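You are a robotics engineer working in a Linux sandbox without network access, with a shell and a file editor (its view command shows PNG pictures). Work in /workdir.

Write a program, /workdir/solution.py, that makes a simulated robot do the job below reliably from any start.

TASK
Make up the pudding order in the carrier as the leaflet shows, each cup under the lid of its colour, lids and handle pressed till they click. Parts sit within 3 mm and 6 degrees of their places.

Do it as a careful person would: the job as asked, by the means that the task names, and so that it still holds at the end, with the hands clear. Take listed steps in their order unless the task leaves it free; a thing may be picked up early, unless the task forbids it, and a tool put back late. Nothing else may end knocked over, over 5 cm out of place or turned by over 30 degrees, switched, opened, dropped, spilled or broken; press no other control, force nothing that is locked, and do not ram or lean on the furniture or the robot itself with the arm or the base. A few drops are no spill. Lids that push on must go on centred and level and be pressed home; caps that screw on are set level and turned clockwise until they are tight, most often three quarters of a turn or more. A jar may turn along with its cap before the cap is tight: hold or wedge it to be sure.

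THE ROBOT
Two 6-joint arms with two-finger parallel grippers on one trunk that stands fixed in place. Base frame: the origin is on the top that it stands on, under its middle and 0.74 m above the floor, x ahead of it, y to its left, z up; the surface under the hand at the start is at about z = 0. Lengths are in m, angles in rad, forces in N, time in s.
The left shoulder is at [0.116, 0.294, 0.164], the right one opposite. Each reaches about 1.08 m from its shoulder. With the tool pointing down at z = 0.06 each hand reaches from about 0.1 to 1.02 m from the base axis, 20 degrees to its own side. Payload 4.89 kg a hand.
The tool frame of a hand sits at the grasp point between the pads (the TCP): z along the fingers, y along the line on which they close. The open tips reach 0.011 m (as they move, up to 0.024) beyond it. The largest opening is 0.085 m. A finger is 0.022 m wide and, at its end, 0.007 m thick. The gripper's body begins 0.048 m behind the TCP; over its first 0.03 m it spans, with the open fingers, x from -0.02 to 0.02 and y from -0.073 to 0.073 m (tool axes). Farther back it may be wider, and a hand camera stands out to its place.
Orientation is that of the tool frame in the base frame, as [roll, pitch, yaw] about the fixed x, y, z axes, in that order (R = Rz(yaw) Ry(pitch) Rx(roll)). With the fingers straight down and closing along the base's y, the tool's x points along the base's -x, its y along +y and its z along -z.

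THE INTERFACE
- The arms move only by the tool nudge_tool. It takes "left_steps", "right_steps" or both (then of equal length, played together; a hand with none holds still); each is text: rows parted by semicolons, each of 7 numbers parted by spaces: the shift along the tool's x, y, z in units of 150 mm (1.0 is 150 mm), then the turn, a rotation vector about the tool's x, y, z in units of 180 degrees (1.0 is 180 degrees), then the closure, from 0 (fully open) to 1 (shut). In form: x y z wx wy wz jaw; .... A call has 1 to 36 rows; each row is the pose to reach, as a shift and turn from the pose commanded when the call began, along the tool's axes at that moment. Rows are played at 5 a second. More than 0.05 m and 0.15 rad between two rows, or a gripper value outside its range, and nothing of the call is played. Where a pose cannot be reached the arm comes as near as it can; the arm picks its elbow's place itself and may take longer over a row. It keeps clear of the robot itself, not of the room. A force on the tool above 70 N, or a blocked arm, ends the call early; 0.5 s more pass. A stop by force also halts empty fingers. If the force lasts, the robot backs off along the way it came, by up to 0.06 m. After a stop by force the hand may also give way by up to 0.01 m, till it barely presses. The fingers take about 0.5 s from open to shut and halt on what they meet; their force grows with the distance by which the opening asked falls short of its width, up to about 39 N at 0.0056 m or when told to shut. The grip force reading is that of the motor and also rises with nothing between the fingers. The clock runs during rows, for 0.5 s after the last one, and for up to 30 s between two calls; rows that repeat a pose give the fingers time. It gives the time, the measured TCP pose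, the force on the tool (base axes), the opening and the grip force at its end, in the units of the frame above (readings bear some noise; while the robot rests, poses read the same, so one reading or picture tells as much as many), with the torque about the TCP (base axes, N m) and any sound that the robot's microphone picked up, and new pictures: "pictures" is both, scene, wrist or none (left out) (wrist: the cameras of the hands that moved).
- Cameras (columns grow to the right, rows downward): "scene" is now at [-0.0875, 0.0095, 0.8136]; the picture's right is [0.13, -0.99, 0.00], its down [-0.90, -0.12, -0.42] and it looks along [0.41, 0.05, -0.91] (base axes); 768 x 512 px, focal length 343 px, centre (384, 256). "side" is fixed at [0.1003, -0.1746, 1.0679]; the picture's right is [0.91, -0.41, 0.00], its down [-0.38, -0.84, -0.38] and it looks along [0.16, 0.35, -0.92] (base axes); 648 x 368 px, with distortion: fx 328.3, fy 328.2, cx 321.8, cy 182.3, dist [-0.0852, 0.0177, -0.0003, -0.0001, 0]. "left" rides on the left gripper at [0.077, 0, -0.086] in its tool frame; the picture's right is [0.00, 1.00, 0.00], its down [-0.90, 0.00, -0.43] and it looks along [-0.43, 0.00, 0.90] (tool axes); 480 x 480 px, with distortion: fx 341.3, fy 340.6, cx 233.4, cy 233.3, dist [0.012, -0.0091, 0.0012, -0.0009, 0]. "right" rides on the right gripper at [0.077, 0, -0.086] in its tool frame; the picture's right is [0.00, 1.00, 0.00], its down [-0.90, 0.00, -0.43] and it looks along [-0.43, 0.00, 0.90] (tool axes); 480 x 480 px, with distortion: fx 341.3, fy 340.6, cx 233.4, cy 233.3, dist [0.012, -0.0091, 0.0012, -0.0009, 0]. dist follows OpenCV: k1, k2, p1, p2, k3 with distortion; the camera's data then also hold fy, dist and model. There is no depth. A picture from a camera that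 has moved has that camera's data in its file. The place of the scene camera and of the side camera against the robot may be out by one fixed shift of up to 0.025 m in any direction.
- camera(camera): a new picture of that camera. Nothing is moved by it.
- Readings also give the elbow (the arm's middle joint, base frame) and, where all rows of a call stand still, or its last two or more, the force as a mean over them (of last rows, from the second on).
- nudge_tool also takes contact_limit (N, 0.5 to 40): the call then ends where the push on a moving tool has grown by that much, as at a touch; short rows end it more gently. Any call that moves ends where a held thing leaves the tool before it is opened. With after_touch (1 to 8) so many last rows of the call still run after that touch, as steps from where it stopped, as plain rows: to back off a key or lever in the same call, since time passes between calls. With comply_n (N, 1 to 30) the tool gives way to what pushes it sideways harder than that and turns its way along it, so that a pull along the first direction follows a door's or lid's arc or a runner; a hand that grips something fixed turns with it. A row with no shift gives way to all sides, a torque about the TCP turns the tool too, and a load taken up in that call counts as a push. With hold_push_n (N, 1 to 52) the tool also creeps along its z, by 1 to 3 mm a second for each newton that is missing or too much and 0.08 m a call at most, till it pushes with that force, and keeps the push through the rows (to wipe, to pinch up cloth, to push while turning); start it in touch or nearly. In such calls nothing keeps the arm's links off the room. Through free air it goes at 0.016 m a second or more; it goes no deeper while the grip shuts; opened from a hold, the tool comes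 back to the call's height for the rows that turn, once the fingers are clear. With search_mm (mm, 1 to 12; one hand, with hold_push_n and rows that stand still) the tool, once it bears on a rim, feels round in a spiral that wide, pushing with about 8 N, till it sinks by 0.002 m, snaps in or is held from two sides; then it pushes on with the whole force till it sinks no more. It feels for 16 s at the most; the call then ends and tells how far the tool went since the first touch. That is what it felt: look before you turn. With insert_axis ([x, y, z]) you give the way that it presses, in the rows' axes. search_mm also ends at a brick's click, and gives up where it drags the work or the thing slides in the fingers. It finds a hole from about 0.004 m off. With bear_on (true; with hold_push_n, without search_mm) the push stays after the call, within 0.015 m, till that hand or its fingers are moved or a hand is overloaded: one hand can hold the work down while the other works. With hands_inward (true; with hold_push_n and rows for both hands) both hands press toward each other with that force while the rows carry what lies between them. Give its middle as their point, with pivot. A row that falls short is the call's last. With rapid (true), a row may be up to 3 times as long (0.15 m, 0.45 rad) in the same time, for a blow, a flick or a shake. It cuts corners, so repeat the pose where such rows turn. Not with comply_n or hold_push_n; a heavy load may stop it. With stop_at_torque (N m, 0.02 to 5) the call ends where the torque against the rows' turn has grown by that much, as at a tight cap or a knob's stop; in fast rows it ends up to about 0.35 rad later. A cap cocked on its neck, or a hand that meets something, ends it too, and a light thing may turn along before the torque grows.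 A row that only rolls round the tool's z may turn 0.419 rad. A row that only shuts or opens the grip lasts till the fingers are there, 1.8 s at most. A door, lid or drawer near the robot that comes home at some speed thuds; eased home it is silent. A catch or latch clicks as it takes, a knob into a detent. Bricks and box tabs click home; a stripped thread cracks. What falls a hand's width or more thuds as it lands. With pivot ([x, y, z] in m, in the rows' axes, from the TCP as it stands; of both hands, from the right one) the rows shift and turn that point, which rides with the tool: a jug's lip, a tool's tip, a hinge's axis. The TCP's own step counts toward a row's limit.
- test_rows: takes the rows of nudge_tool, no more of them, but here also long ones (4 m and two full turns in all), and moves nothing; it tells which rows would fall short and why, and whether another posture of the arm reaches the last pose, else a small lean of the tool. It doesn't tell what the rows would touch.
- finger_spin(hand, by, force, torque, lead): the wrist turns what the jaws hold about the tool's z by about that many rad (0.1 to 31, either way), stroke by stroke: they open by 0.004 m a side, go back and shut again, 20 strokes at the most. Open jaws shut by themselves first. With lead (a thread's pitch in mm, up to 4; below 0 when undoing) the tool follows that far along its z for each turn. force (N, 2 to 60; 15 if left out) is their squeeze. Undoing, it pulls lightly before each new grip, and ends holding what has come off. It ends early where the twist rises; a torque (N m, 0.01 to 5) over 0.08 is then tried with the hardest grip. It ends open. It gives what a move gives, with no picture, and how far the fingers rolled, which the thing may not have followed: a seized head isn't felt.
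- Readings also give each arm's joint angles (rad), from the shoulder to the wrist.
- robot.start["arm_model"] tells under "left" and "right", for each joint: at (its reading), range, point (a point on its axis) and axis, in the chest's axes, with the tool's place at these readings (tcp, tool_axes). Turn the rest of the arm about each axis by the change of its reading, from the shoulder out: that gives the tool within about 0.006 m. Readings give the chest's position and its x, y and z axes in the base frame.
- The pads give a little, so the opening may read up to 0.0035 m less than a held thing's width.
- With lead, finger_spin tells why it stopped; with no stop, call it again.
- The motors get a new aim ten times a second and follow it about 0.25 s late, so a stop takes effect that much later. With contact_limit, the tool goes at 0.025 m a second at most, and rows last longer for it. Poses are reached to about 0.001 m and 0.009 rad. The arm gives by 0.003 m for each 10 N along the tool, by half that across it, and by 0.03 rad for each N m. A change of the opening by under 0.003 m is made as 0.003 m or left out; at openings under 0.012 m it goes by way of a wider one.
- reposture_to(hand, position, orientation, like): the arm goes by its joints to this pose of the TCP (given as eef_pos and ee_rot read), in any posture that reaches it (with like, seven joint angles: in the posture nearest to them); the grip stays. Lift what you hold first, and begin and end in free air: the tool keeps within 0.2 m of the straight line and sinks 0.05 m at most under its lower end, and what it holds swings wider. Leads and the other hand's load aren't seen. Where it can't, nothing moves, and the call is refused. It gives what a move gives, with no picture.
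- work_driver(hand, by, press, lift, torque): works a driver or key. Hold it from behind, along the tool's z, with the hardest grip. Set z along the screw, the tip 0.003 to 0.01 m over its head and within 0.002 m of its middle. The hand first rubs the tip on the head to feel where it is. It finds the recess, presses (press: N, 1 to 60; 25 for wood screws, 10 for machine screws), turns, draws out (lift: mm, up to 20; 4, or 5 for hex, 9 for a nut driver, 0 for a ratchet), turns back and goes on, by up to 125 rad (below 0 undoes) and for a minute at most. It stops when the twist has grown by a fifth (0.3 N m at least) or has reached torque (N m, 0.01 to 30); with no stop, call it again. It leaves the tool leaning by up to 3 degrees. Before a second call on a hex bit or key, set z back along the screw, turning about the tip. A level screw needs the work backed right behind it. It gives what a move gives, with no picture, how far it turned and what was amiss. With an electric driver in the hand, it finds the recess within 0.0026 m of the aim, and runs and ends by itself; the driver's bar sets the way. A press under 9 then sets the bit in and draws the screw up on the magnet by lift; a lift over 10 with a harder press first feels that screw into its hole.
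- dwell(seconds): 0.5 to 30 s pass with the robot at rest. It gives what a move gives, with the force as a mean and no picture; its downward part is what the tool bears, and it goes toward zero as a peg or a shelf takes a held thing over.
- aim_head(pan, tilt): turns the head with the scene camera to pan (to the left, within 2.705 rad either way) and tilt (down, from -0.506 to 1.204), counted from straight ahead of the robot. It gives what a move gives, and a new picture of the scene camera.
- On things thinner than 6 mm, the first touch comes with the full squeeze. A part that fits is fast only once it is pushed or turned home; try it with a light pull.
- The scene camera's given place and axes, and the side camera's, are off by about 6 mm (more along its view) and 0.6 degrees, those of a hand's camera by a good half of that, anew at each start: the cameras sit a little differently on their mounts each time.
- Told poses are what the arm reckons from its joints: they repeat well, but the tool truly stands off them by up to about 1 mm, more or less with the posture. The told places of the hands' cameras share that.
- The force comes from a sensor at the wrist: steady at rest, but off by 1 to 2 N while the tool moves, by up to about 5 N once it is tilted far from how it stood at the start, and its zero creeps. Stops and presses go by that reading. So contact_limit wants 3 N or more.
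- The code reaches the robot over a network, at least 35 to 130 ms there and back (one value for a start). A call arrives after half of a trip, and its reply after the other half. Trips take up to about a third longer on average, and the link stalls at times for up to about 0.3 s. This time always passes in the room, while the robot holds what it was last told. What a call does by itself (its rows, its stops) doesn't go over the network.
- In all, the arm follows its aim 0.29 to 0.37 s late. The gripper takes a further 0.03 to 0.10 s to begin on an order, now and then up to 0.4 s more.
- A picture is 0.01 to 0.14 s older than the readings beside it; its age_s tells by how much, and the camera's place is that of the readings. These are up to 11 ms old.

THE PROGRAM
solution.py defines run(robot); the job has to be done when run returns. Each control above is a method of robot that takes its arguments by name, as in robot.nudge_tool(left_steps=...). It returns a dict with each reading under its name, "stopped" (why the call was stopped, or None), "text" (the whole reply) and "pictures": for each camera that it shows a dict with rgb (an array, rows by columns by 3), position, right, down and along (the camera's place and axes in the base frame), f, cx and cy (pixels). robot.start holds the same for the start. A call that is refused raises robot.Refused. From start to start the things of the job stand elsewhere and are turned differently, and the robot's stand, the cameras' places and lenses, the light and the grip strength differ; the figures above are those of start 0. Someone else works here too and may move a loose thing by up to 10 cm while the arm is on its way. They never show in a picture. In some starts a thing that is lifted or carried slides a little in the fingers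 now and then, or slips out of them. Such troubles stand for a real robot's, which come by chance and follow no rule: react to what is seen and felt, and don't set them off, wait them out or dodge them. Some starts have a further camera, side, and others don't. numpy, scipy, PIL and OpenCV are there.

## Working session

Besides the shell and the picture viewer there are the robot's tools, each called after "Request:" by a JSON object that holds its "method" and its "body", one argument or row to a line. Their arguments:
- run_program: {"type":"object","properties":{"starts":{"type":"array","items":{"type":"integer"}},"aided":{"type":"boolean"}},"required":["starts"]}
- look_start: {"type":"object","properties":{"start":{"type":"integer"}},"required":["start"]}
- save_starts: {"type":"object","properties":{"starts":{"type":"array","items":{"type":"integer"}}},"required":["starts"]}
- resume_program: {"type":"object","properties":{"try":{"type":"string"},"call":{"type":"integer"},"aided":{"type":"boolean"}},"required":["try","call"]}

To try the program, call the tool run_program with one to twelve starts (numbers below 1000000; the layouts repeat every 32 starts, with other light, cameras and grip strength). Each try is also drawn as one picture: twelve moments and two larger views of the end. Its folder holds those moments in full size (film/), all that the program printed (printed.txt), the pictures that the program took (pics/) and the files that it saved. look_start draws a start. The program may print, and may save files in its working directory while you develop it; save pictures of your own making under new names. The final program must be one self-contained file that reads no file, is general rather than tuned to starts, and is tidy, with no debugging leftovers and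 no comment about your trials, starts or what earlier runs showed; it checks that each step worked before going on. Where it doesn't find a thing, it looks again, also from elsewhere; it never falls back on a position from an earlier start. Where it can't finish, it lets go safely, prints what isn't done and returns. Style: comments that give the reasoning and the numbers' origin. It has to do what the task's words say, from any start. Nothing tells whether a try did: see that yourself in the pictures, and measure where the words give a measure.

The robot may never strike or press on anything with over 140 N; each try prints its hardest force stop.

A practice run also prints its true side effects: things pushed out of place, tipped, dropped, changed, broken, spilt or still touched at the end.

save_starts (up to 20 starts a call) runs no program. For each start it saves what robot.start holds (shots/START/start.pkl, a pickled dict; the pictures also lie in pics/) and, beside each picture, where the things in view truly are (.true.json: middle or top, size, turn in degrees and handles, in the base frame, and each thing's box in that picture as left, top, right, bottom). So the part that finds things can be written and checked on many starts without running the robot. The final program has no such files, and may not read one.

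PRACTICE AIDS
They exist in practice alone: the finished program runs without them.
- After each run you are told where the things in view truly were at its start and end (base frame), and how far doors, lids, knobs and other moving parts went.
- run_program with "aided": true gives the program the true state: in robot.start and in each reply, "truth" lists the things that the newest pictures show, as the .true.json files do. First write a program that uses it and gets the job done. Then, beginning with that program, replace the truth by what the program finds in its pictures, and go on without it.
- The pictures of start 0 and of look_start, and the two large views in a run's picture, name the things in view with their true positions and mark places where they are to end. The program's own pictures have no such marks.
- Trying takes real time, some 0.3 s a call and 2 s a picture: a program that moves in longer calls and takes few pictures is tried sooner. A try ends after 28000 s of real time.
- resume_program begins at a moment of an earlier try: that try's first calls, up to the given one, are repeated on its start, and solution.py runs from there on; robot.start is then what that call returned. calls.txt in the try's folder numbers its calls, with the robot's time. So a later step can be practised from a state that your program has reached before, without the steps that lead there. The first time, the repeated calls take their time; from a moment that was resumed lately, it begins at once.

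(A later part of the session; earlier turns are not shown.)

```bash
cd /workdir && wc -l parts/* sab.py devfoot.py && cat dev.sh devs.sh && cat parts/0_doc.py parts/a_geo.py parts/b_things.py
```

```text
     8 parts/0_doc.py
   197 parts/a_geo.py
   137 parts/b_things.py
   234 parts/c_see.py
   342 parts/c_track.py
   295 parts/d_motion.py
   643 parts/e_task.py
    47 sab.py
    32 devfoot.py
  1935 total
cd /workdir; cat parts/0_doc.py parts/a_geo.py parts/b_things.py parts/c_see.py parts/c_track.py parts/d_motion.py parts/e_task.py devfoot.py > solution.py; python3 -c "import solution"
cd /workdir; cat parts/0_doc.py parts/a_geo.py parts/b_things.py parts/c_see.py parts/c_track.py parts/d_motion.py parts/e_task.py devfoot.py sab.py > solution.py; python3 -c "import solution"
"""Makes up the pudding order: four cups, their lids, the spoon pack and the handle go into the carrier.

The cameras of the hands find every thing by its colour and measure it by laying its outline on
the edges in the pictures. Each part is looked at again just before it is gripped and just
before it goes in, is lowered by feel, and counts as done only when it has clicked or is seen
in its place. After any setback the hands clear away, the table is surveyed anew and the step is
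tried again. Lengths are in m, angles in rad, forces in N.
"""
import contextlib
import itertools
from collections import namedtuple

import cv2
import numpy as np
from scipy import ndimage
from scipy.spatial.transform import Rotation

PI = np.pi
HANDS = ("left", "right")


# ----------------------------------------------------------------------------
# Poses: 4 x 4 matrices, singly or in stacks
# ----------------------------------------------------------------------------

def shift(x=0.0, y=0.0, z=0.0):
    x, y, z = np.broadcast_arrays(x, y, z)
    pose = np.tile(np.eye(4), x.shape + (1, 1))
    pose[..., :3, 3] = np.stack([x, y, z], -1)
    return pose


def turn(axis, angle):
    i, j = {"x": (1, 2), "y": (2, 0), "z": (0, 1)}[axis]
    pose = np.tile(np.eye(4), np.shape(angle) + (1, 1))
    pose[..., i, i] = pose[..., j, j] = np.cos(angle)
    pose[..., j, i] = np.sin(angle)
    pose[..., i, j] = -np.sin(angle)
    return pose


def from_vector(vector):
    """The pose of a shift (first three numbers) and a rotation vector (last three)."""
    pose = shift(*vector[:3])
    pose[:3, :3] = Rotation.from_rotvec(vector[3:]).as_matrix()
    return pose


def to_vector(pose):
    return np.concatenate([pose[..., :3, 3], Rotation.from_matrix(pose[..., :3, :3]).as_rotvec()], -1)


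def inverse(pose):
    return np.linalg.inv(pose)


def apply(pose, points):
    return points @ np.swapaxes(pose[..., :3, :3], -1, -2) + pose[..., None, :3, 3]


def norm(vectors):
    return np.sqrt(np.sum(np.square(vectors), -1))


def unit(vectors):
    return vectors / np.maximum(norm(vectors), 1e-12)[..., None]


def wrap(angle, period=2 * PI):
    return (angle + period / 2) % period - period / 2


def heading(pose):
    return np.arctan2(pose[..., 1, 0], pose[..., 0, 0])


def slant(pose):
    """The angle between a thing's own z axis and the vertical."""
    return np.arccos(np.clip(pose[..., 2, 2], -1, 1))


def downward(yaw=0.0, lean=0.0):
    """Fingers down. At yaw 0 the camera is on the robot's side; a positive lean raises it."""
    return turn("z", yaw) @ turn("y", PI + np.asarray(lean))


def grid(*axes):
    """Every combination of the values, one to a row."""
    return np.stack(np.meshgrid(*axes, indexing="ij"), -1).reshape(-1, len(axes))


def segment_distance(points, start, end):
    along = end - start
    share = np.sum((points - start) * along, -1) / np.maximum(np.sum(along * along, -1), 1e-12)
    return norm(points - start - np.clip(share, 0, 1)[..., None] * along)


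# ----------------------------------------------------------------------------
# The robot's shape and kinematics
# ----------------------------------------------------------------------------

# Link lengths as robot.start["arm_model"] gives them: upper arm, forearm, the wrist's offset
# to the side, the link between the wrist's axes, and from there to the grasp point.
UPPER_ARM, FOREARM, WRIST_SIDE, WRIST_LINK, TOOL_LENGTH = 0.425, 0.392, 0.134, 0.1, 0.242
FULL_OPENING = 0.085
MIRROR = np.diag([1.0, -1.0, 1.0, 1.0])

# A hand's camera in the tool frame, and the middle of the part of its view that no finger hides.
CAMERA_PLACE, CLEAR_SIGHT = np.array([0.077, 0.0, -0.086]), np.array([-0.26, 0.0, 0.966])

# The post of the head as capsules (start, end, radius): foot, plate and pole.
HEAD_POST = [(np.array(start), np.array(end), radius) for start, end, radius in (
    ((0.0, 0.0, 0.0), (0.0, 0.0, 0.08), 0.047),
    ((0.045, 0.0, 0.125), (-0.09, 0.0, 0.125), 0.03),
    ((-0.01, 0.0, 0.13), (-0.12, 0.0, 0.8), 0.025))]


def tip_reach(opening):
    """How far the tips stand beyond the grasp point: they swing on a 57 mm link."""
    return np.sqrt(0.057 ** 2 - (opening / 2 - 0.0055) ** 2) - 0.0325


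def hand_balls(opening):
    """The gripper as balls (x, y, z, radius) in the tool frame, measured from side views."""
    inner, tip = opening / 2, tip_reach(opening)
    knuckle = np.array([0.0, 0.06, -0.072 - 0.3 * opening])
    joint = np.array([0.0, inner + 0.017, tip - 0.051])
    finger = [(x, inner + out, tip, 0.0) for x in (-0.011, 0.011) for out in (0.0, 0.007)]
    finger += [(x, inner + 0.0035, tip - 0.004, 0.004) for x in (-0.007, 0.0, 0.007)]
    finger += [(x, inner + 0.0065, tip - back, 0.0065)
               for x in (-0.005, 0.005) for back in (0.012, 0.022, 0.032)]
    finger += [(*(joint + share * (knuckle - joint)), 0.013) for share in (0, 0.33, 0.67, 1)]
    finger += [(0.0, inner / 2 + 0.013, tip / 2 - 0.06, 0.018), (0.0, 0.022, -0.075, 0.024)]
    finger = np.array(finger)
    body = [(0, 0, -0.115, 0.041), (0, 0, -0.145, 0.041),
            (0.083, 0, -0.099, 0.021), (0.055, 0, -0.112, 0.013),      # camera and its stalk
            (-0.042, 0, -0.097, 0.023), (-0.042, 0, -0.112, 0.023)]    # box at the back
    return np.vstack([finger, finger * [1, -1, 1, 1], body])


# Which of those balls make convex pieces: each finger's end and its links; body, camera and box.
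FINGER_PIECES = [slice(0, 14), slice(13, 19), slice(19, 33), slice(32, 38)]
BODY_PIECES = [slice(38, 40), slice(40, 42), slice(42, 44)]


class Kinematics:
    """One arm in its usual posture: elbow up, wrist outward. The left mirrors the right."""

    def __init__(self, start, hand):
        model = start["arm_model"][hand]
        self.shoulder = np.array(start["chest position"]) + model["point"][0]
        self.limits = np.delete(np.array(model["range"]), 2, 0)
        self.side = 1.0 if hand == "right" else -1.0

    def solve(self, tool):
        """Joint angles for tool poses, and each pose's distance (rad) from the joints' ends."""
        local = shift(*-self.shoulder) @ tool
        if self.side < 0:
            local = MIRROR @ local @ MIRROR
        wrist = local[..., :3, 3] - TOOL_LENGTH * local[..., :3, 2]
        out = np.sqrt(np.maximum(wrist[..., 0] ** 2 + wrist[..., 1] ** 2 - WRIST_SIDE ** 2, 1e-9))
        swing = wrap(np.arctan2(wrist[..., 1], wrist[..., 0]) - np.arctan2(WRIST_SIDE, out))
        rest = turn("z", -swing) @ local @ turn("y", PI)
        pitch = np.arctan2(rest[..., 0, 2], rest[..., 2, 2])
        sideways = np.arcsin(np.clip(-rest[..., 1, 2], -1, 1))
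        roll = -np.arctan2(rest[..., 1, 0], rest[..., 1, 1])
        ahead = out - WRIST_LINK * np.cos(pitch)
        up = wrist[..., 2] + WRIST_LINK * np.sin(pitch)
        elbow = np.arccos(np.clip((ahead ** 2 + up ** 2 - UPPER_ARM ** 2 - FOREARM ** 2)
                                  / (2 * UPPER_ARM * FOREARM), -1, 1))
        lift = np.arctan2(ahead, up) - np.arctan2(FOREARM * np.sin(elbow),
                                                  UPPER_ARM + FOREARM * np.cos(elbow))
        joints = np.stack([swing, lift, elbow, lift + elbow - pitch, PI / 2 - sideways, roll], -1)
        slack = np.minimum(joints - self.limits[:, 0], self.limits[:, 1] - joints).min(-1)
        # The singular postures count as ends too: wrist stretched, wrist over the base, arm straight.
        slack = np.minimum.reduce([slack, 1.25 - np.abs(sideways), 4 * (out - 0.05), elbow - 0.2])
        return joints, slack

    def links(self, joints):
        """Capsules (start, end, radius) from the pedestal out to the flange."""
        swing, lift, elbow, bend, twist, _ = np.moveaxis(joints, -1, 0)
        zero = np.zeros_like(swing)
        forward = np.stack([np.cos(swing), self.side * np.sin(swing), zero], -1)
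        inward = np.stack([-np.sin(swing), self.side * np.cos(swing), zero], -1)
        up = np.stack([zero, zero, zero + 1], -1)

        def direction(angle):
            return np.sin(angle)[..., None] * forward + np.cos(angle)[..., None] * up

        pitch = lift + elbow - bend
        base = self.shoulder + 0 * up
        at_elbow = base + UPPER_ARM * direction(lift)
        at_wrist = at_elbow + FOREARM * direction(lift + elbow)
        first = at_wrist + WRIST_SIDE * inward
        second = first + WRIST_LINK * direction(pitch + PI / 2)
        along = np.cos(twist)[..., None] * inward - np.sin(twist)[..., None] * direction(pitch)
        return [(base - 0.164 * up, base - 0.1 * up, 0.075),
                (base - 0.1 * up, base + 0.02 * up, 0.06),
                (base + 0.04 * inward, base + 0.158 * inward, 0.06),
                (base + 0.138 * inward, at_elbow + 0.138 * inward, 0.05),
                (at_elbow + 0.027 * inward, at_elbow + 0.147 * inward, 0.058),
                (at_elbow + 0.007 * inward, at_wrist + 0.007 * inward, 0.04),
                (at_wrist - 0.013 * inward, first, 0.042),
                (first - 0.1 * (second - first), second, 0.042),
                (second - 0.02 * along, second + 0.08 * along, 0.042)]


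# ----------------------------------------------------------------------------
# The things of the job. Each one's frame has its origin under its middle when it stands upright.
# Sizes are measured in rectified close-ups and between the jaws.
# ----------------------------------------------------------------------------

# The carrier has its x along the labelled front, and -y toward it.
CARRIER_HALF, CARRIER_TOP, CARRIER_FLOOR = 0.092, 0.03, 0.004
WELL_PITCH, WELL_RADIUS, SOCKET_RADIUS = 0.046, 0.0277, 0.014
SLOT_Y, SLOT_HALF = -0.077, 0.0115
LID_SEAT = 0.06              # a lid that has clicked reaches 4 mm down over the cup's rim
LEAFLET_LEAN = 0.52          # its sheet leans back by 30 degrees from its front edge

# The leaflet's steps 2 to 5 in their order, with the wells that its view from above gives them.
WELLS = {"yellow": (-1, 1), "green": (1, 1), "pink": (-1, -1), "brown": (1, -1)}

# Solids as rounded prisms: half width in x and in y, corner radius, bottom, top.
SOLIDS = {
    "carrier": [(CARRIER_HALF, CARRIER_HALF, 0.009, 0.0, CARRIER_TOP)],
    "cup": [(0.031, 0.031, 0.031, 0.045, 0.06), (0.028, 0.028, 0.028, 0.022, 0.045),
            (0.025, 0.025, 0.025, 0.0, 0.022)],
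    "lid": [(0.034, 0.034, 0.034, 0.0, 0.006), (0.027, 0.027, 0.027, 0.006, 0.016)],
    "spoons": [(0.0095, 0.0095, 0.001, 0.0, 0.055), (0.0088, 0.007, 0.001, 0.055, 0.088)],
    "handle": [(0.012, 0.012, 0.012, 0.0, 0.032), (0.007, 0.007, 0.007, 0.032, 0.104),
               (0.04, 0.008, 0.002, 0.104, 0.12)],
    "holder": [(0.03, 0.03, 0.03, 0.0, 0.003), (0.017, 0.017, 0.017, 0.0, 0.02)],
    "leaflet": [(0.21, 0.0965, 0.001, 0.0, 0.265)],
}

# The ways in which a thing can rest on the table, the right way up first. Lying, the cup and
# the handle are propped by their wider end.
RESTS = {kind: [np.eye(4)] for kind in SOLIDS}
RESTS["cup"] += [shift(0, 0, 0.0228) @ turn("x", 1.44), shift(0, 0, 0.06) @ turn("x", PI)]
RESTS["lid"] += [shift(0, 0, 0.016) @ turn("x", PI)]
RESTS["spoons"] += [shift(0, 0, 0.0095) @ turn("x", PI / 2) @ turn("z", spin) for spin in (0, PI / 2)]
RESTS["handle"] += [shift(0, 0, 0.013) @ turn("x", 1.61)]


def ring(radius, height, count):
    angle = np.arange(count) * 2 * PI / count
    return np.stack([radius * np.cos(angle), radius * np.sin(angle), np.full(count, height)], -1)


def with_radius(points, radius):
    return np.hstack([points, np.full((len(points), 1), radius)])


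# What a carried thing takes up, as balls.
CARRIED = {
    "cup": with_radius(np.vstack([ring(0.014, 0.01, 8), ring(0.021, 0.05, 8)]), 0.012),
    "lid": with_radius(ring(0.027, 0.007, 12), 0.008),
    "spoons": with_radius(np.linspace((0, 0, 0.01), (0, 0, 0.08), 5), 0.013),
    "handle": with_radius(np.vstack([np.linspace((0, 0, 0.01), (0, 0, 0.1), 6),
                                     np.linspace((-0.032, 0, 0.112), (0.032, 0, 0.112), 4)]), 0.012),
}


class Thing:
    def __init__(self, kind, colour=None, seat=None):
        self.kind, self.colour = kind, colour
        self.name = f"{colour} {kind}" if colour else kind
        self.seat = seat         # where it belongs, in the carrier's frame
        self.pose = None         # in the base frame; None while its place is not known
        self.grip = None         # in the tool frame while it is held
        self.seated = False
        self.last_place = None   # where to begin looking once it is lost
        self.middle = np.array([0, 0, max(solid[4] for solid in SOLIDS[kind]) / 2])
        # The turns about its own axis that leave it the same.
        count = {"cup": 24, "lid": 24, "holder": 24, "spoons": 2, "handle": 2}.get(kind, 1)
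        self.spins = turn("z", np.arange(count) * 2 * PI / count)
        self.round = count > 2

    @property
    def place(self):
        """Where its middle is."""
        return apply(self.pose, self.middle[None])[0]

    def apart(self, pose):
        """How far its foot or its top, whichever is farther, would be from here at another pose."""
        ends = np.array([(0, 0, 0), 2 * self.middle])
        return norm(apply(pose, ends) - apply(self.pose, ends)).max()

    def lose(self):
        if self.pose is not None:
            self.last_place = self.place
        self.pose, self.grip, self.seated = None, None, False

    def distance(self, points):
        """Signed distance of points from the thing's surface."""
        x, y, z = np.moveaxis(apply(inverse(self.pose), points), -1, 0)
        nearest = np.inf
        for half_x, half_y, corner, bottom, top in SOLIDS[self.kind]:
            dx, dy = np.abs(x) - half_x + corner, np.abs(y) - half_y + corner
            side = (np.hypot(np.maximum(dx, 0), np.maximum(dy, 0))
                    + np.minimum(np.maximum(dx, dy), 0) - corner)
            end = np.maximum(bottom - z, z - top)
            nearest = np.minimum(nearest, np.hypot(np.maximum(side, 0), np.maximum(end, 0))
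                                 + np.minimum(np.maximum(side, end), 0))
        if self.kind == "leaflet":
            front = SOLIDS["leaflet"][0][1]
            nearest = np.maximum(nearest, z * np.sin(LEAFLET_LEAN) - (y + front) * np.cos(LEAFLET_LEAN))
        return nearest


class World:
    """What the robot believes about the table."""

    def __init__(self):
        self.carrier, self.leaflet, self.holder = Thing("carrier"), Thing("leaflet"), Thing("holder")
        wells = {colour: np.multiply(well, WELL_PITCH) for colour, well in WELLS.items()}
        self.cups = {colour: Thing("cup", colour, shift(*at, CARRIER_FLOOR)) for colour, at in wells.items()}
        self.lids = {colour: Thing("lid", colour, shift(*at, LID_SEAT)) for colour, at in wells.items()}
        self.spoons = Thing("spoons", seat=shift(0, SLOT_Y, CARRIER_FLOOR))
        self.handle = Thing("handle", seat=shift(0, 0, CARRIER_FLOOR))
        self.parts = [*self.cups.values(), *self.lids.values(), self.spoons, self.handle]
        self.things = [self.leaflet, self.carrier, *self.parts, self.holder]

    def seat_of(self, part):
        return self.carrier.pose @ part.seat

    def offset(self, part):
        """How a part stands against its place: the shift of its middle and a rotation vector."""
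        middle = shift(*part.middle)
        errors = to_vector(inverse(self.seat_of(part) @ middle) @ part.pose @ part.spins @ middle)
        error = errors[norm(errors[:, 3:]).argmin()]
        error[5] *= not part.round
        return error

    def follow_carrier(self):
        """What sits in the carrier goes where the carrier goes."""
        for part in self.parts:
            if part.seated:
                part.pose = None if self.carrier.pose is None else self.seat_of(part)

    def known(self):
        return [thing for thing in self.things if thing.pose is not None]
```

```bash
cd /workdir && cat parts/c_see.py
```

```text
# ----------------------------------------------------------------------------
# Seeing, with the cameras of the hands. Colours propose where a thing is; then the outline
# of its model is laid on the edges in the pictures.
# ----------------------------------------------------------------------------

def loft(profile, core=(0.0, 0.0), at=(0.0, 0.0)):
    """Points on a convex solid: a rectangle of half widths core, rounded by each (radius, height), in mm."""
    circle = ring(1, 0, 48) @ turn("z", PI / 48)[:3, :3]
    return np.vstack([np.sign(circle) * (*core, 0) + radius * circle + (*at, height)
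                      for radius, height in profile]) / 1000


def sheet(half_width, front, height):
    return np.array([(x, z * np.tan(LEAFLET_LEAN) - front, z) for x in (-half_width, half_width) for z in (0, height)])


# A thing shows as convex pieces, each of one material; "own" is a cup's or a lid's colour.
# A mark lies on the face of the thing, so its outline shows even within the other pieces.
Piece = namedtuple("Piece", "points material mark", defaults=[False])
PIECES = {
    "carrier": [Piece(loft([(8.8, 0.5), (8.8, 30)], (83.2, 83.2)), "grey"),
                Piece(loft([(13.8, 30)]), "hole", True),
                Piece(loft([(0.1, 30)], (11.1, 11.1), (0, -77)), "hole", True),
                *(Piece(loft([(27.6, 30)], at=np.multiply(well, 46)), "hole", True) for well in WELLS.values())],
    "cup": [Piece(loft([(20.5, 0), (23, 4.4), (29.7, 58)]), "own"),
            Piece(loft([(30.9, 58.2), (30.9, 59.7)]), "pale", True)],
    "lid": [Piece(loft([(33.4, 0), (33.4, 3.7), (32, 5.5)]), "own"),
            Piece(loft([(26.5, 6), (25.8, 15), (24.8, 16.2)]), "own")],
    "spoons": [Piece(loft([(0.5, 1), (0.5, 55)], (8.6, 8.6)), "pale"),
               Piece(np.vstack([loft([(0.1, 63.5), (0.1, 82.4)], (8.2, 6.3)), loft([(0.1, 88)], (3.9, 6.3))]), "tan")],
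    "handle": [Piece(loft([(11.6, 0.5), (11.6, 26), (7, 33)]), "pale"), Piece(loft([(7, 33), (7, 104)]), "pale"),
               Piece(loft([(0, 104), (3.5, 105.5), (5, 109), (5, 115), (3.5, 118.5), (0, 120)], (35, 3)), "pale")],
    "holder": [Piece(loft([(30, 0), (30, 4)]), "grey"), Piece(loft([(17, 4), (17, 20)]), "grey")],
    "leaflet": [Piece(sheet(0.21, 0.0965, 0.265), "pale")],
}

# Colours are told as red against green and yellow against blue, relative to the table, which
# cancels each camera's cast. Glare moves a colour straight toward WHITE, so its hue about
# WHITE (degrees) stays; the windows lie between the hues measured on puddings, cups and lids.
WHITE = (0.14, 0.16)
HUES = {"pink": (-25, 31), "brown": (31, 52), "yellow": (52, 90), "green": (90, 178)}
CUBE = grid(*[(-1.0, 0.0, 1.0)] * 3)
SPHERE = unit(CUBE[CUBE.any(1)])


def ramp(value, low, high):
    return np.clip((value - low) / (high - low), 0, 1)


def sample(image, pixels, outside=0.0):
    flat = pixels.reshape(len(pixels), -1, 2).astype(np.float32)
    values = cv2.remap(image, flat, None, cv2.INTER_LINEAR, borderValue=outside)
    return values.reshape(pixels.shape[:-1] + image.shape[2:])


def hull_of(pixels):
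    return cv2.convexHull(pixels.astype(np.float32), returnPoints=False)[:, 0]


def outward(corners):
    """The outward normals of the sides of a hull."""
    sides = np.roll(corners, -1, 0) - corners
    return unit(sides[:, ::-1] * (1, -1))


FLOOR, FLOOR2 = 0.6, 0.5


def washed_out(thing):
    """A pale part in a hand is shaded by it and may have the pale wall behind it: its colour tells little."""
    return thing.grip is not None and not thing.colour


class Camera:
    """What is learnt about a hand's camera: how it sits on its mount and how it sees the table."""

    def __init__(self):
        self.mount = np.eye(4)
        self.table = np.empty((0, 3))


class View:
    def __init__(self, camera, arm, picture):
        self.camera = camera
        self.told = shift(*picture["position"])
        self.told[:3, :3] = np.transpose([picture[axis] for axis in ("right", "down", "along")])
        self.focal = np.array([picture["f"], picture.get("fy", picture["f"])])
        self.centre = np.array([picture["cx"], picture["cy"]])
        lens = np.array([[self.focal[0], 0, self.centre[0]], [0, self.focal[1], self.centre[1]], [0, 0, 1]])
        rgb = cv2.undistort(np.float32(picture["rgb"]), lens, np.array(picture.get("dist", [0.0] * 5)))
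        self.range = self.robot_range(arm, rgb.shape[:2])
        red, green, blue = np.moveaxis(cv2.GaussianBlur(rgb, (0, 0), 0.7) / self.table_colour(rgb), -1, 0)
        self.colours = np.dstack([(red + green + blue) / 3, red - green, (red + green) / 2 - blue]).astype(np.float32)
        self.materials = self.classify()

    @property
    def pose(self):
        return self.told @ self.camera.mount

    def local(self, points):
        pose = self.pose
        return (points - pose[:3, 3]) @ pose[:3, :3]

    def project(self, points):
        local = self.local(points)
        return local[..., :2] / np.maximum(local[..., 2:], 0.005) * self.focal + self.centre

    def paint(self, image, points, value):
        points = points[self.local(points)[:, 2] > 0.01]
        if len(points) > 2:
            pixels = self.project(points)
            cv2.fillConvexPoly(image, np.int32(np.round(pixels[hull_of(pixels)])), float(value))

    def robot_range(self, arm, shape):
        """For each pixel, how far the camera sees before the robot is in the way."""
        solids, capsules = [], list(HEAD_POST)
        for each in arm.rig.arms:
            balls = hand_balls(each.width)
            balls[:, :3] = apply(each.pose, balls[:, :3])
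            solids += [balls[piece] for piece in (FINGER_PIECES if each is arm else FINGER_PIECES + BODY_PIECES)]
            capsules += each.kinematics.links(each.joints)[:6 if each is arm else None]
        for start, end, radius in capsules:
            line = with_radius(np.linspace(start, end, 6), radius)
            solids += [line[i:i + 2] for i in range(5)]
        clouds = [(solid[:, None, :3] + (solid[:, None, 3:] + 0.0015) * SPHERE).reshape(-1, 3) for solid in solids]
        image = np.full(shape, 9, np.float32)
        for near, cloud in sorted(((norm(self.local(cloud)).min(), cloud) for cloud in clouds), key=lambda pair: -pair[0]):
            self.paint(image, cloud, near)
        image[:4], image[-4:], image[:, :4], image[:, -4:] = 0, 0, 0, 0
        return image

    def shows(self, points):
        return sample(self.range, self.project(points)) > norm(self.local(points))

    def table_colour(self, rgb):
        """Most of what lies before the robot is bare table, and nothing on it is bluer."""
        spots = grid(np.arange(0.12, 0.46, 0.02), np.arange(-0.46, 0.47, 0.02), [0.0])
        spots = spots[self.shows(spots)]
        if len(spots) and len(self.camera.table) < 1500:
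            self.camera.table = np.vstack([self.camera.table, sample(rgb, self.project(spots)) + 1])
        table = self.camera.table if len(self.camera.table) else rgb.reshape(-1, 3) + 1
        blueness = table[:, 2] / table[:, 0]
        table = table[blueness >= np.median(blueness)]
        return np.median(table / table[:, 1:2], 0) * np.median(table[:, 1])

    def classify(self):
        """How much each pixel looks like each material, from 0 to 1."""
        light, redness, yellowness = np.moveaxis(cv2.GaussianBlur(self.colours, (0, 0), 0.7), -1, 0)
        redness, yellowness = redness / (light + 0.1), yellowness / (light + 0.1)
        strength = np.hypot(redness - WHITE[0], yellowness - WHITE[1])
        hue = np.degrees(np.arctan2(yellowness - WHITE[1], redness - WHITE[0]))
        coloured = ramp(strength, 0.1, 0.2)
        found = {name: coloured * ramp(hue, low - 3, low + 3) * ramp(-hue, -high - 3, -high + 3)
                 for name, (low, high) in HUES.items()}
        # Warmth is 0 on the table, 0.18 on the grey carrier and 0.25 on white plastic and paper.
        warmth = (redness + yellowness) / np.sqrt(2)
        pale = ramp(warmth + 0.1 * light, 0.24, 0.3)
        found["pale"] = pale * (1 - ramp(strength, 0.15, 0.25))
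        found["grey"] = np.maximum(ramp(warmth, 0.05, 0.12), ramp(-light, -0.3, -0.2)) * (1 - pale) * (1 - coloured)
        found["tan"] = ramp(strength, 0.08, 0.16) * ramp(-strength, -0.65, -0.5) * ramp(hue, 45, 53) * ramp(-hue, -90, -78)
        found["hole"] = -np.log(np.maximum(light, 0.05)) * 4
        return {name: np.float32(image) for name, image in found.items()}

    def likeness(self, thing, materials, pixels):
        return sum(sample(self.materials[thing.colour if name == "own" else name], pixels) for name in materials)

    def cover(self, things):
        """For each pixel, the top of the highest of these things there. Seen from above, higher hides lower."""
        image = np.full(self.range.shape, -1, np.float32)
        clouds = [apply(thing.pose, piece.points) for thing in things for piece in PIECES[thing.kind]]
        for cloud in sorted(clouds, key=lambda cloud: cloud[:, 2].max()):
            self.paint(image, cloud, cloud[:, 2].max())
        return cv2.dilate(image, np.ones((5, 5)))

    def outline(self, kind, pose, count, marks=True):
        """About count points along a thing's outline, the outward normal in the picture at each,
        and each one's material."""
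        pieces = [piece for piece in PIECES[kind] if marks or piece.material != "hole"]
        hulls = []
        for piece in pieces:
            points = apply(pose, piece.points)
            pixels = self.project(points)
            order = hull_of(pixels)
            corners = points[np.append(order, order[0])]
            lengths = norm(np.cross(np.diff(corners, axis=0), unit(corners[1:] - self.pose[:3, 3])))
            hulls.append((corners, np.append(0, np.cumsum(lengths)), pixels[order], outward(pixels[order])))
        spacing = sum(hull[1][-1] for hull in hulls) / count
        found = []
        for piece, (corners, run, _, normals) in zip(pieces, hulls):
            stations = np.arange(spacing / 2, run[-1], spacing)
            points = np.stack([np.interp(stations, run, axis) for axis in corners.T], -1)
            pixels, free = self.project(points), np.ones(len(points), bool)
            for _, _, their_corners, their_normals in hulls:
                if their_normals is not normals and not (piece.mark and marks):
                    free &= (pixels @ their_normals.T - np.sum(their_corners * their_normals, -1)).max(-1) > 0.3
            found.append((points[free], normals[np.searchsorted(run, stations[free]) - 1],
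                          np.full(free.sum(), piece.material)))
        return [np.concatenate(column) for column in zip(*found)]

    def unhidden(self, points, cover):
        return self.shows(points) & (sample(cover, self.project(points)) < points[..., 2] + 0.002)

    def contrast(self, thing, pose, offsets, depth, cover):
        """For a pose moved by each offset: the share of the outline that has the thing's materials
        at this depth (m) within it and something else without, and the share that is in sight."""
        points, normals, _ = self.outline(thing.kind, pose, 70, marks=False)
        points = points + offsets[:, None]
        step = normals * (1.5 + depth * self.focal[0] / norm(self.local(points)))[..., None]
        sides = self.project(points) + np.stack([-step, step])
        materials = {piece.material for piece in PIECES[thing.kind]} - {"hole"}
        inner, outer = np.minimum(self.likeness(thing, materials, sides), 1)
        inner = np.maximum(inner, FLOOR2 * washed_out(thing))
        colours = sample(self.colours, sides)
        change = norm(colours[0] - colours[1]) / (colours[0, ..., 0] + 0.15)
        seen = self.unhidden(points, cover)
        return np.stack([seen * inner * np.maximum(1 - outer, 0.5 * ramp(change, 0.05, 0.4)), seen]).mean(-1)

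    def edges(self, thing, material, pixels, normals, reach):
        """For each outline pixel, how far out along its normal the best edge lies, and how
        convincing that is: strong, near, and with more of the material on its inner side."""
        steps = np.arange(-reach - 2, reach + 3)
        across = normals[:, ::-1] * (1, -1)
        lines = (pixels[:, None, None] + normals[:, None, None] * steps[:, None, None]
                 + across[:, None, None] * np.array([-1.5, 0, 1.5])[:, None])
        colours, like = sample(self.colours, lines).mean(2), self.likeness(thing, [material], lines).mean(2)
        slope = norm((colours[:, 2:] - colours[:, :-2]) * (1, 1.5, 1.5)) / (colours[..., :1].mean(1) + 0.15)
        before, peak, after = slope[:, :-2], slope[:, 1:-1], slope[:, 2:]
        fall = np.maximum(like[:, :-4], like[:, 1:-3]) - like[:, 4:]
        worth = (peak >= before) * (peak > after) * peak / (peak + 0.06) * np.maximum(ramp(fall, -0.1, 0.4), FLOOR * washed_out(thing))
        best = np.arange(len(pixels)), np.argmax(worth * np.exp(-2 * (steps[2:-2] / reach) ** 2), 1)
        between = (after - before)[best] / np.maximum(2 * (2 * peak - before - after)[best], 1e-6)
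        return steps[2:-2][best[1]] + np.clip(between, -0.5, 0.5), worth[best]
```

```bash
cd /workdir && cat parts/c_track.py
```

```text
# Things that move as one, the frame in which they may, and how far they are expected to
# (shift in m and turn in rad, along that frame's axes).
Body = namedtuple("Body", "things frame give")
STANDING = np.array([0.02, 0.02, 0.0002, 0.001, 0.001, 0.3])
LYING = np.array([0.02, 0.02, 0.0005, 0.01, 0.01, 0.3])
LOOSE = np.array([0.01, 0.01, 0.003, 0.06, 0.06, 0.3])
IN_HAND = np.array([0.003, 0.001, 0.002, 0.03, 0.04, 0.002])       # the pads hold it along y and about z
ON_MOUNT = np.array([0.003, 0.003, 0.004, 0.006, 0.006, 0.006])
WIDE, FINE = (9, 7, 5, 4, 3, 2, 2), (4, 3, 2, 2)                   # reach in pixels, round by round
FOUND = 0.5                  # of contrast; true finds have 0.6 and more
TRACKED, SURE = 0.3, 0.4     # of agreement; a thing that is there has 0.45 and more
CHANCE = 0.25                # the agreement that a wrong outline finds among other edges
MARGIN = 4


class Eyes:
    def __init__(self, rig, world):
        self.rig, self.world = rig, world
        self.cameras = {hand: Camera() for hand in HANDS}

    def snap(self, arm):
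        picture = self.rig.call("camera", camera=arm.hand)["pictures"][arm.hand]
        return View(self.cameras[arm.hand], arm, picture)

    def others(self, thing):
        return [other for other in self.world.known() if other is not thing]

    def body(self, thing, give=STANDING):
        things = [thing]
        if thing is self.world.carrier:
            things += [part for part in self.world.parts if part.seated]
        return Body(things, shift(*thing.place), give)

    # -- Fitting --

    def fit(self, bodies, views, reaches, camera=None):
        """Moves the bodies, and if it is given the camera on its mount, until the outlines lie on edges.
        Returns for each view the agreement, from 0 to 1, and the number of points in sight."""
        traces = []
        for (seen_in, view), (slot, body) in itertools.product(enumerate(views), enumerate(bodies)):
            for thing in body.things:
                points, normals, materials = view.outline(thing.kind, thing.pose, 420 if thing.kind == "carrier" else 160)
                seen = view.shows(points)
                if seen.any():
                    seen &= view.unhidden(points, view.cover(set(self.others(thing)) - {self.world.leaflet}))
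                for material in set(materials[seen]):
                    chosen = seen & (materials == material)
                    traces.append((seen_in, slot, thing, material, apply(inverse(thing.pose), points[chosen]), normals[chosen]))
        if not traces:
            return np.zeros((2, len(views)))
        give = np.concatenate([body.give for body in bodies] + [ON_MOUNT] * bool(camera))
        moved = np.zeros(len(give))
        for reach in reaches:
            rows, misses, worths, sources = [], [], [], []
            for seen_in, slot, thing, material, points, normals in traces:
                view, frame = views[seen_in], bodies[slot].frame
                points = apply(thing.pose, points)
                miss, worth = view.edges(thing, material, view.project(points), normals, reach)
                # How many pixels each point moves along its normal when it is shifted or turned.
                local = view.local(points)
                pull = normals * view.focal / local[:, 2:]
                pull = np.column_stack([pull, -np.sum(pull * local[:, :2], -1) / local[:, 2]])
                row = np.zeros((len(points), len(give) // 6, 6))
                if camera:
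                    row[:, -1] = -np.hstack([pull, np.cross(local, pull)])
                pull = pull @ view.pose[:3, :3].T @ frame[:3, :3]
                row[:, slot] = np.hstack([pull, np.cross(apply(inverse(frame), points), pull)])
                rows.append(row.reshape(len(points), -1) * give)
                misses.append(miss)
                worths.append(worth)
                sources.append(np.full(len(points), seen_in))
            rows, misses, worths, sources = map(np.concatenate, (rows, misses, worths, sources))
            step = np.zeros(len(give))
            for _ in range(4):
                # Neighbouring points err alike, so each counts as if it were 3 pixels off.
                weights = 0.1 * worths / (1 + ((misses - rows @ step) / (0.35 * reach)) ** 2) ** 2
                step = np.linalg.solve((rows.T * weights) @ rows + np.eye(len(give)), rows.T @ (weights * misses) - moved)
            moved += step
            changes = [from_vector(vector) for vector in (step * give).reshape(-1, 6)]
            for body, change in zip(bodies, changes):
                for thing in body.things:
                    thing.pose = body.frame @ change @ inverse(body.frame) @ thing.pose
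            if camera:
                camera.mount = camera.mount @ changes[-1]
        counts = np.bincount(sources, minlength=len(views))
        agreement = np.bincount(sources, worths * (np.abs(misses - rows @ step) < 2), len(views))
        return np.stack([agreement / np.maximum(counts, 1), counts])

    def settle(self, body, views, reaches=WIDE):
        """Fits one body. Returns the agreement over all the views, and the support: how many
        more points lie on edges than would by chance."""
        self.fit([body], views, reaches)
        agreement, counts = self.fit([body], views, FINE)
        return agreement @ counts / (counts.sum() + 10), (agreement - CHANCE) @ counts

    def calibrate(self, views):
        """Finds how the cameras sit, from things seen from many sides. The arms' reckonings may
        disagree by 2 mm, so each camera is taken by itself. Returns whether every view of the
        carrier agrees, as it would not if the carrier had been moved meanwhile."""
        world, worst = self.world, 1
        carrier = [self.body(world.carrier)]
        bodies = [self.body(thing, LYING if thing is world.handle else STANDING) for thing in self.others(world.leaflet)]
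        for camera in self.cameras.values():
            own = [view for view in views if view.camera is camera]
            self.fit(carrier, own, (14, 12, 9, *WIDE), camera)
            self.fit(bodies, own, WIDE)
            self.fit(bodies, own, FINE, camera)
            agreement, counts = self.fit(carrier, own, FINE)
            worst = agreement[counts > 150].min(initial=worst)
        return worst > TRACKED

    # -- Searching --

    def seeds(self, thing, views, around=None):
        """The spots whose colour in the views stands out most as the thing's."""
        if thing is self.world.leaflet:
            return grid([0.6], (-0.24, -0.08, 0.08, 0.24), thing.middle[2:])     # it stands beyond the work
        material = {"cup": "own", "lid": "own", "spoons": "tan"}.get(thing.kind, PIECES[thing.kind][0].material)
        height = {"spoons": 0.07, "handle": 0.012}.get(thing.kind, thing.middle[2])
        xs, ys = np.arange(-0.04, 0.68, 0.005), np.arange(-0.68, 0.68, 0.005)
        spots = grid(xs, ys, [height]).reshape(len(xs), len(ys), 3)
        votes = np.zeros((2, len(xs), len(ys)))
        for view in views:
            seen = view.unhidden(spots, view.cover(self.others(thing)))
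            votes += [seen * view.likeness(thing, [material], view.project(spots)), seen]
        share, size = votes[0] / (votes[1] + 0.7), SOLIDS[thing.kind][0][0] / 0.005
        peaks = cv2.GaussianBlur(share, (0, 0), size / 2) - cv2.GaussianBlur(share, (0, 0), 2 * size)
        if around is not None:
            peaks[norm(spots[..., :2] - around[:2]) > 0.1] = 0
        for other in self.others(thing):
            if thing.colour and other.colour == thing.colour and not other.seated:
                peaks[norm(spots[..., :2] - other.place[:2]) < 0.03] = 0
        found = []
        while len(found) < 4 and peaks.max() > 0.06:
            found.append(spots[np.unravel_index(peaks.argmax(), peaks.shape)])
            peaks[norm(spots - found[-1]) < 0.025 + 0.005 * size] = 0
        return found

    def matches(self, thing, poses, offsets, depth, views):
        """The poses, each moved by the offset that suits it best, as (contrast, pose), best first."""
        covers = [view.cover(self.others(thing)) for view in views]
        sums = np.array([sum(view.contrast(thing, pose, offsets, depth, cover) for view, cover in zip(views, covers))
                         for pose in poses])
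        contrast = sums[:, 0] / (sums[:, 1] + 0.3)
        return [(contrast[index].max(), shift(*offsets[contrast[index].argmax()]) @ poses[index])
                for index in np.argsort(-contrast.max(1))]

    def near(self, thing, seed, rests, views):
        """The best match round a seed, resting in one of these ways: (contrast, pose)."""
        views = sorted((view for view in views if view.shows(seed[None])[0] or thing is self.world.leaflet),
                       key=lambda view: norm(view.local(seed)))[:6]
        if len(views) < 2:
            return 0, None
        reach = {"leaflet": 0.085, "carrier": 0.04, "handle": 0.045}.get(thing.kind, 0.025)
        poses = []
        for rest in rests:
            if thing is self.world.leaflet:
                yaws = np.arange(-0.48, 0.49, 0.08) - PI / 2
            elif abs(rest[2, 2]) < 0.9:
                yaws = np.arange(0, 2 * PI, PI / 12)
            else:
                yaws = [0.0] if thing.round else np.arange(0, PI if len(thing.spins) == 2 else PI / 2, PI / 16)
            centred = shift(*-apply(rest, thing.middle[None])[0, :2]) @ rest
            poses += list(shift(*seed[:2]) @ turn("z", yaws) @ centred)
        line = np.linspace(-reach, reach, 13)
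        _, pose = self.matches(thing, poses, grid(line, line, [0.0]), reach / 9, views)[0]
        middle = shift(*apply(pose, thing.middle[None])[0])
        poses = [pose] if len(yaws) == 1 and len(rests) == 1 else middle @ turn("z", np.linspace(-0.12, 0.12, 7)) @ inverse(middle) @ pose
        return self.matches(thing, poses, grid(line[::2], line[::2], [0.0]) / 7, 0.003, views)[0]

    def face_carrier(self, views):
        """The carrier's outline is the same from all four sides. Its dark slot tells its front,
        and so do the colours of the cups that are in it."""
        poses = self.world.carrier.pose @ turn("z", np.arange(4) * PI / 2)
        slots = apply(poses, np.array([(x, SLOT_Y, CARRIER_TOP) for x in (0, -0.02, 0.02)]))
        votes = np.zeros(4)
        for view in views:
            dark = sample(view.materials["hole"], view.project(slots))
            votes += view.shows(slots).all(1) * np.clip(dark[:, 0] - dark[:, 1:].mean(1), -1, 1)
            for cup in self.world.cups.values():
                if cup.seated:
                    tops = apply(poses @ cup.seat, ring(0.015, 0.056, 6))
                    votes += (view.shows(tops) * view.likeness(cup, ["own"], view.project(tops))).mean(1)
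        self.world.carrier.pose = poses[votes.argmax()]
        self.world.follow_carrier()

    def search(self, views):
        """Finds, as they are set out, the things that have not been seen yet. The big ones come
        first, since they hide others and the leaflet shows pictures of them."""
        world = self.world
        for group in ([world.leaflet], [world.carrier], world.parts[:-2], [world.handle, world.holder, world.spoons]):
            matches = [(*self.near(thing, seed, RESTS[thing.kind][-1:] if thing is world.handle else [np.eye(4)], views), thing)
                       for thing in group if thing.pose is None and thing.last_place is None
                       for seed in self.seeds(thing, views)]
            for contrast, pose, thing in sorted(matches, key=lambda match: -match[0]):
                self.log(thing, contrast, pose)
                if contrast > FOUND and thing.pose is None and self.has_room(thing, pose):
                    thing.pose = pose
                    if thing is world.carrier:
                        self.face_carrier(views)

    def log(self, *a): pass

    def has_room(self, thing, pose):
        """A lid and a cup of one colour can pass for each other, but not in the same spot."""
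        middle = apply(pose, thing.middle[None])
        return all(other.distance(middle)[0] > (0.025 if thing.colour and other.colour == thing.colour else 0)
                   for other in self.others(thing) if not other.seated)

    def leanings(self, part, views, spot):
        """The best matches near a spot at any attitude and height. For each attitude, the part is
        put where its core best fills the space that has its colours in all the views."""
        cell, materials = 0.004, {piece.material for piece in PIECES[part.kind] if not piece.mark}
        line = np.arange(-32, 33) * cell
        cells = grid(spot[0] + line, spot[1] + line, np.arange(-10, 32) * cell).reshape(len(line), -1, 3)
        votes = 0
        for view in views:
            seen = view.unhidden(cells, view.cover(self.others(part)))
            votes += np.array([seen * np.minimum(view.likeness(part, materials, view.project(cells)), 1), seen])
        filled = np.square(votes[0] / (votes[1] + 0.3), dtype=np.float32).reshape(len(line), len(line), -1)
        filled -= ndimage.gaussian_filter(filled, 6)
        filled[..., :11] = -1                                       # the table
        # Directions spread evenly by the golden angle, some 20 degrees apart.
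        steps, rolls = grid(np.arange(110) + 0.5, np.arange(6 if part.kind == "handle" else 1) * PI / 6).T
        attitudes = turn("z", 2.4 * steps) @ turn("x", np.arccos(1 - steps / 55)) @ turn("z", rolls) @ shift(*-part.middle)
        poses = []
        for attitude in attitudes:
            core = np.int32(np.round(apply(attitude, CARRIED[part.kind][:, :3]) / cell))
            fill = sum(np.roll(filled, -point, (0, 1, 2)) for point in core)
            poses.append(shift(*cells.reshape(-1, 3)[fill.argmax()]) @ attitude)
        found = []
        for _, pose in self.matches(part, poses, CUBE * cell, cell, views)[:8]:
            for size in (0.004, 0.003, 0.002):
                middle = shift(*apply(pose, part.middle[None])[0])
                poses = [middle @ from_vector([0, 0, 0, *spin]) @ inverse(middle) @ pose for spin in CUBE * 35 * size]
                contrast, pose = self.matches(part, poses, CUBE * size, size, views)[0]
            found.append((contrast, pose))
        return found

    def examine(self, thing, views, spot):
        """Finds a thing near a spot. It lies flat on the table, unless it touches something else
        and agrees clearly better leaning on that."""
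        trials = [(*self.near(thing, seed, [rest], views), True)
                  for seed in self.seeds(thing, views, spot)[:2] + [spot] for rest in RESTS[thing.kind]]
        if thing.seat is not None and len(views) > 1:
            trials += [(*match, False) for match in self.leanings(thing, views, spot)]
        finds = [(0, None)]
        for contrast, pose, flat in trials:
            if contrast < 0.6 * FOUND:
                continue
            thing.pose = pose
            if thing is self.world.carrier:
                self.face_carrier(views)
            agreement, support = self.settle(self.body(thing, STANDING if flat else LOOSE), views)
            points = np.vstack([apply(thing.pose, piece.points) for piece in PIECES[thing.kind]])
            self.log(thing, contrast, thing.pose, agreement, support, flat)
            if not flat and (all(other.distance(points).min() > 0.015 for other in self.others(thing))
                             or any(thing.apart(pose) < 0.005 for _, pose in finds[1:])):
                continue
            if agreement > SURE and points[:, 2].min() > -0.004 and self.has_room(thing, thing.pose):
                finds.append((support * (1 if flat else 0.85), thing.pose))
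        thing.pose = max(finds, key=lambda find: find[0])[1]
        self.world.follow_carrier()

    # -- Keeping track --

    def refind(self, body, views, poses, offsets, count=1):
        """Fits a body from where it is thought to be, and again from the best of some other places.
        These need the more support the farther off they are. Returns the agreement, and whether
        one of them has won."""
        first, start = body.things[0], [thing.pose for thing in body.things]
        rivals = [pose for _, pose in self.matches(first, poses, offsets, 0.002, views)[:count]]
        fits = []
        for rival in [start[0], *rivals]:
            for thing, pose in zip(body.things, start):
                thing.pose = rival @ inverse(start[0]) @ pose
            agreement, support = self.settle(body, views)
            if fits:
                support -= MARGIN * (1 + first.apart(start[0]) / 0.02)
            fits.append((support, agreement, [thing.pose for thing in body.things]))
        best = max(fits, key=lambda fit: fit[0])
        self.fits = fits
        for thing, pose in zip(body.things, best[2]):
            thing.pose = pose
        return best[1], best is not fits[0]

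    def follow_grip(self, arm, views):
        """A held part may have slid or swung between the pads. Each fit sets out from the grip as
        it was taken, or as it was after a clear slide, so that errors do not add up."""
        part, tool, grip = arm.load, arm.pose, arm.firm_grip
        part.pose = tool @ grip
        pads = tool @ shift(0, 0, tip_reach(arm.width) - 0.008)
        across = abs(grip[0, 2]) > 0.7           # held by its stem, it can roll, droop and slide lengthwise
        swing, roll = grid(np.arange(-8, 9) * 0.1, (0, -0.25, 0.25)).T if across else (np.arange(-4, 5) * 0.1, 0)
        poses = pads @ turn("y", swing) @ turn("x", roll) @ inverse(pads) @ part.pose
        offsets = grid(np.arange(-20, 21) if across else np.arange(-5, 6), [0], np.arange(-1, 7)) * 0.002
        agreement, slid = self.refind(Body([part], pads, IN_HAND), views, poses, offsets @ tool[:3, :3].T, 4)
        part.grip = inverse(tool) @ part.pose
        if slid:
            arm.firm_grip = part.grip
        return agreement

    def track(self, thing, views):
        """Brings a thing's place up to date, or gives it up as lost."""
        line = np.arange(-0.016, 0.017, 0.002)
        yaws = [0.0] if thing.round else np.arange(-8, 8) * PI / 16 if thing.kind == "spoons" else (-0.08, 0.0, 0.08)
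        middle = shift(*thing.place)
        poses = middle @ turn("z", yaws) @ inverse(middle) @ thing.pose
        agreement, _ = self.refind(self.body(thing), views, poses, grid(line, line, [0.0]))
        if agreement < TRACKED:
            thing.lose()
        self.world.follow_carrier()
        return agreement

    def review(self, views):
        """Tracks every loose thing that is in sight."""
        for thing in self.world.known():
            if not thing.seated and thing.grip is None:
                showing = [view for view in views if view.shows(thing.place[None])[0]]
                if showing:
                    self.track(thing, sorted(showing, key=lambda view: norm(view.local(thing.place)))[:5])

    def watch(self, arm, thing=None):
        """One picture from a hand, to follow what it holds and one more thing. The spoons and the
        handle are too slim to be measured from the holding hand alone."""
        view = self.snap(arm)
        if arm.load and arm.load.colour:
            self.follow_grip(arm, [view])
        if thing is not None and thing is arm.other.load:
            self.follow_grip(arm.other, [view, self.snap(arm.other)])
        elif thing is not None:
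            self.track(thing, [view])
        return view

    def misfit(self, part, views):
        """The offset of a part from its place in the carrier; None if it is not to be seen there."""
        part.pose = seat = self.world.seat_of(part)
        agreement, _ = self.settle(self.body(part, LOOSE), views)
        error, part.pose = self.world.offset(part), seat
        return error if agreement > TRACKED else None
```

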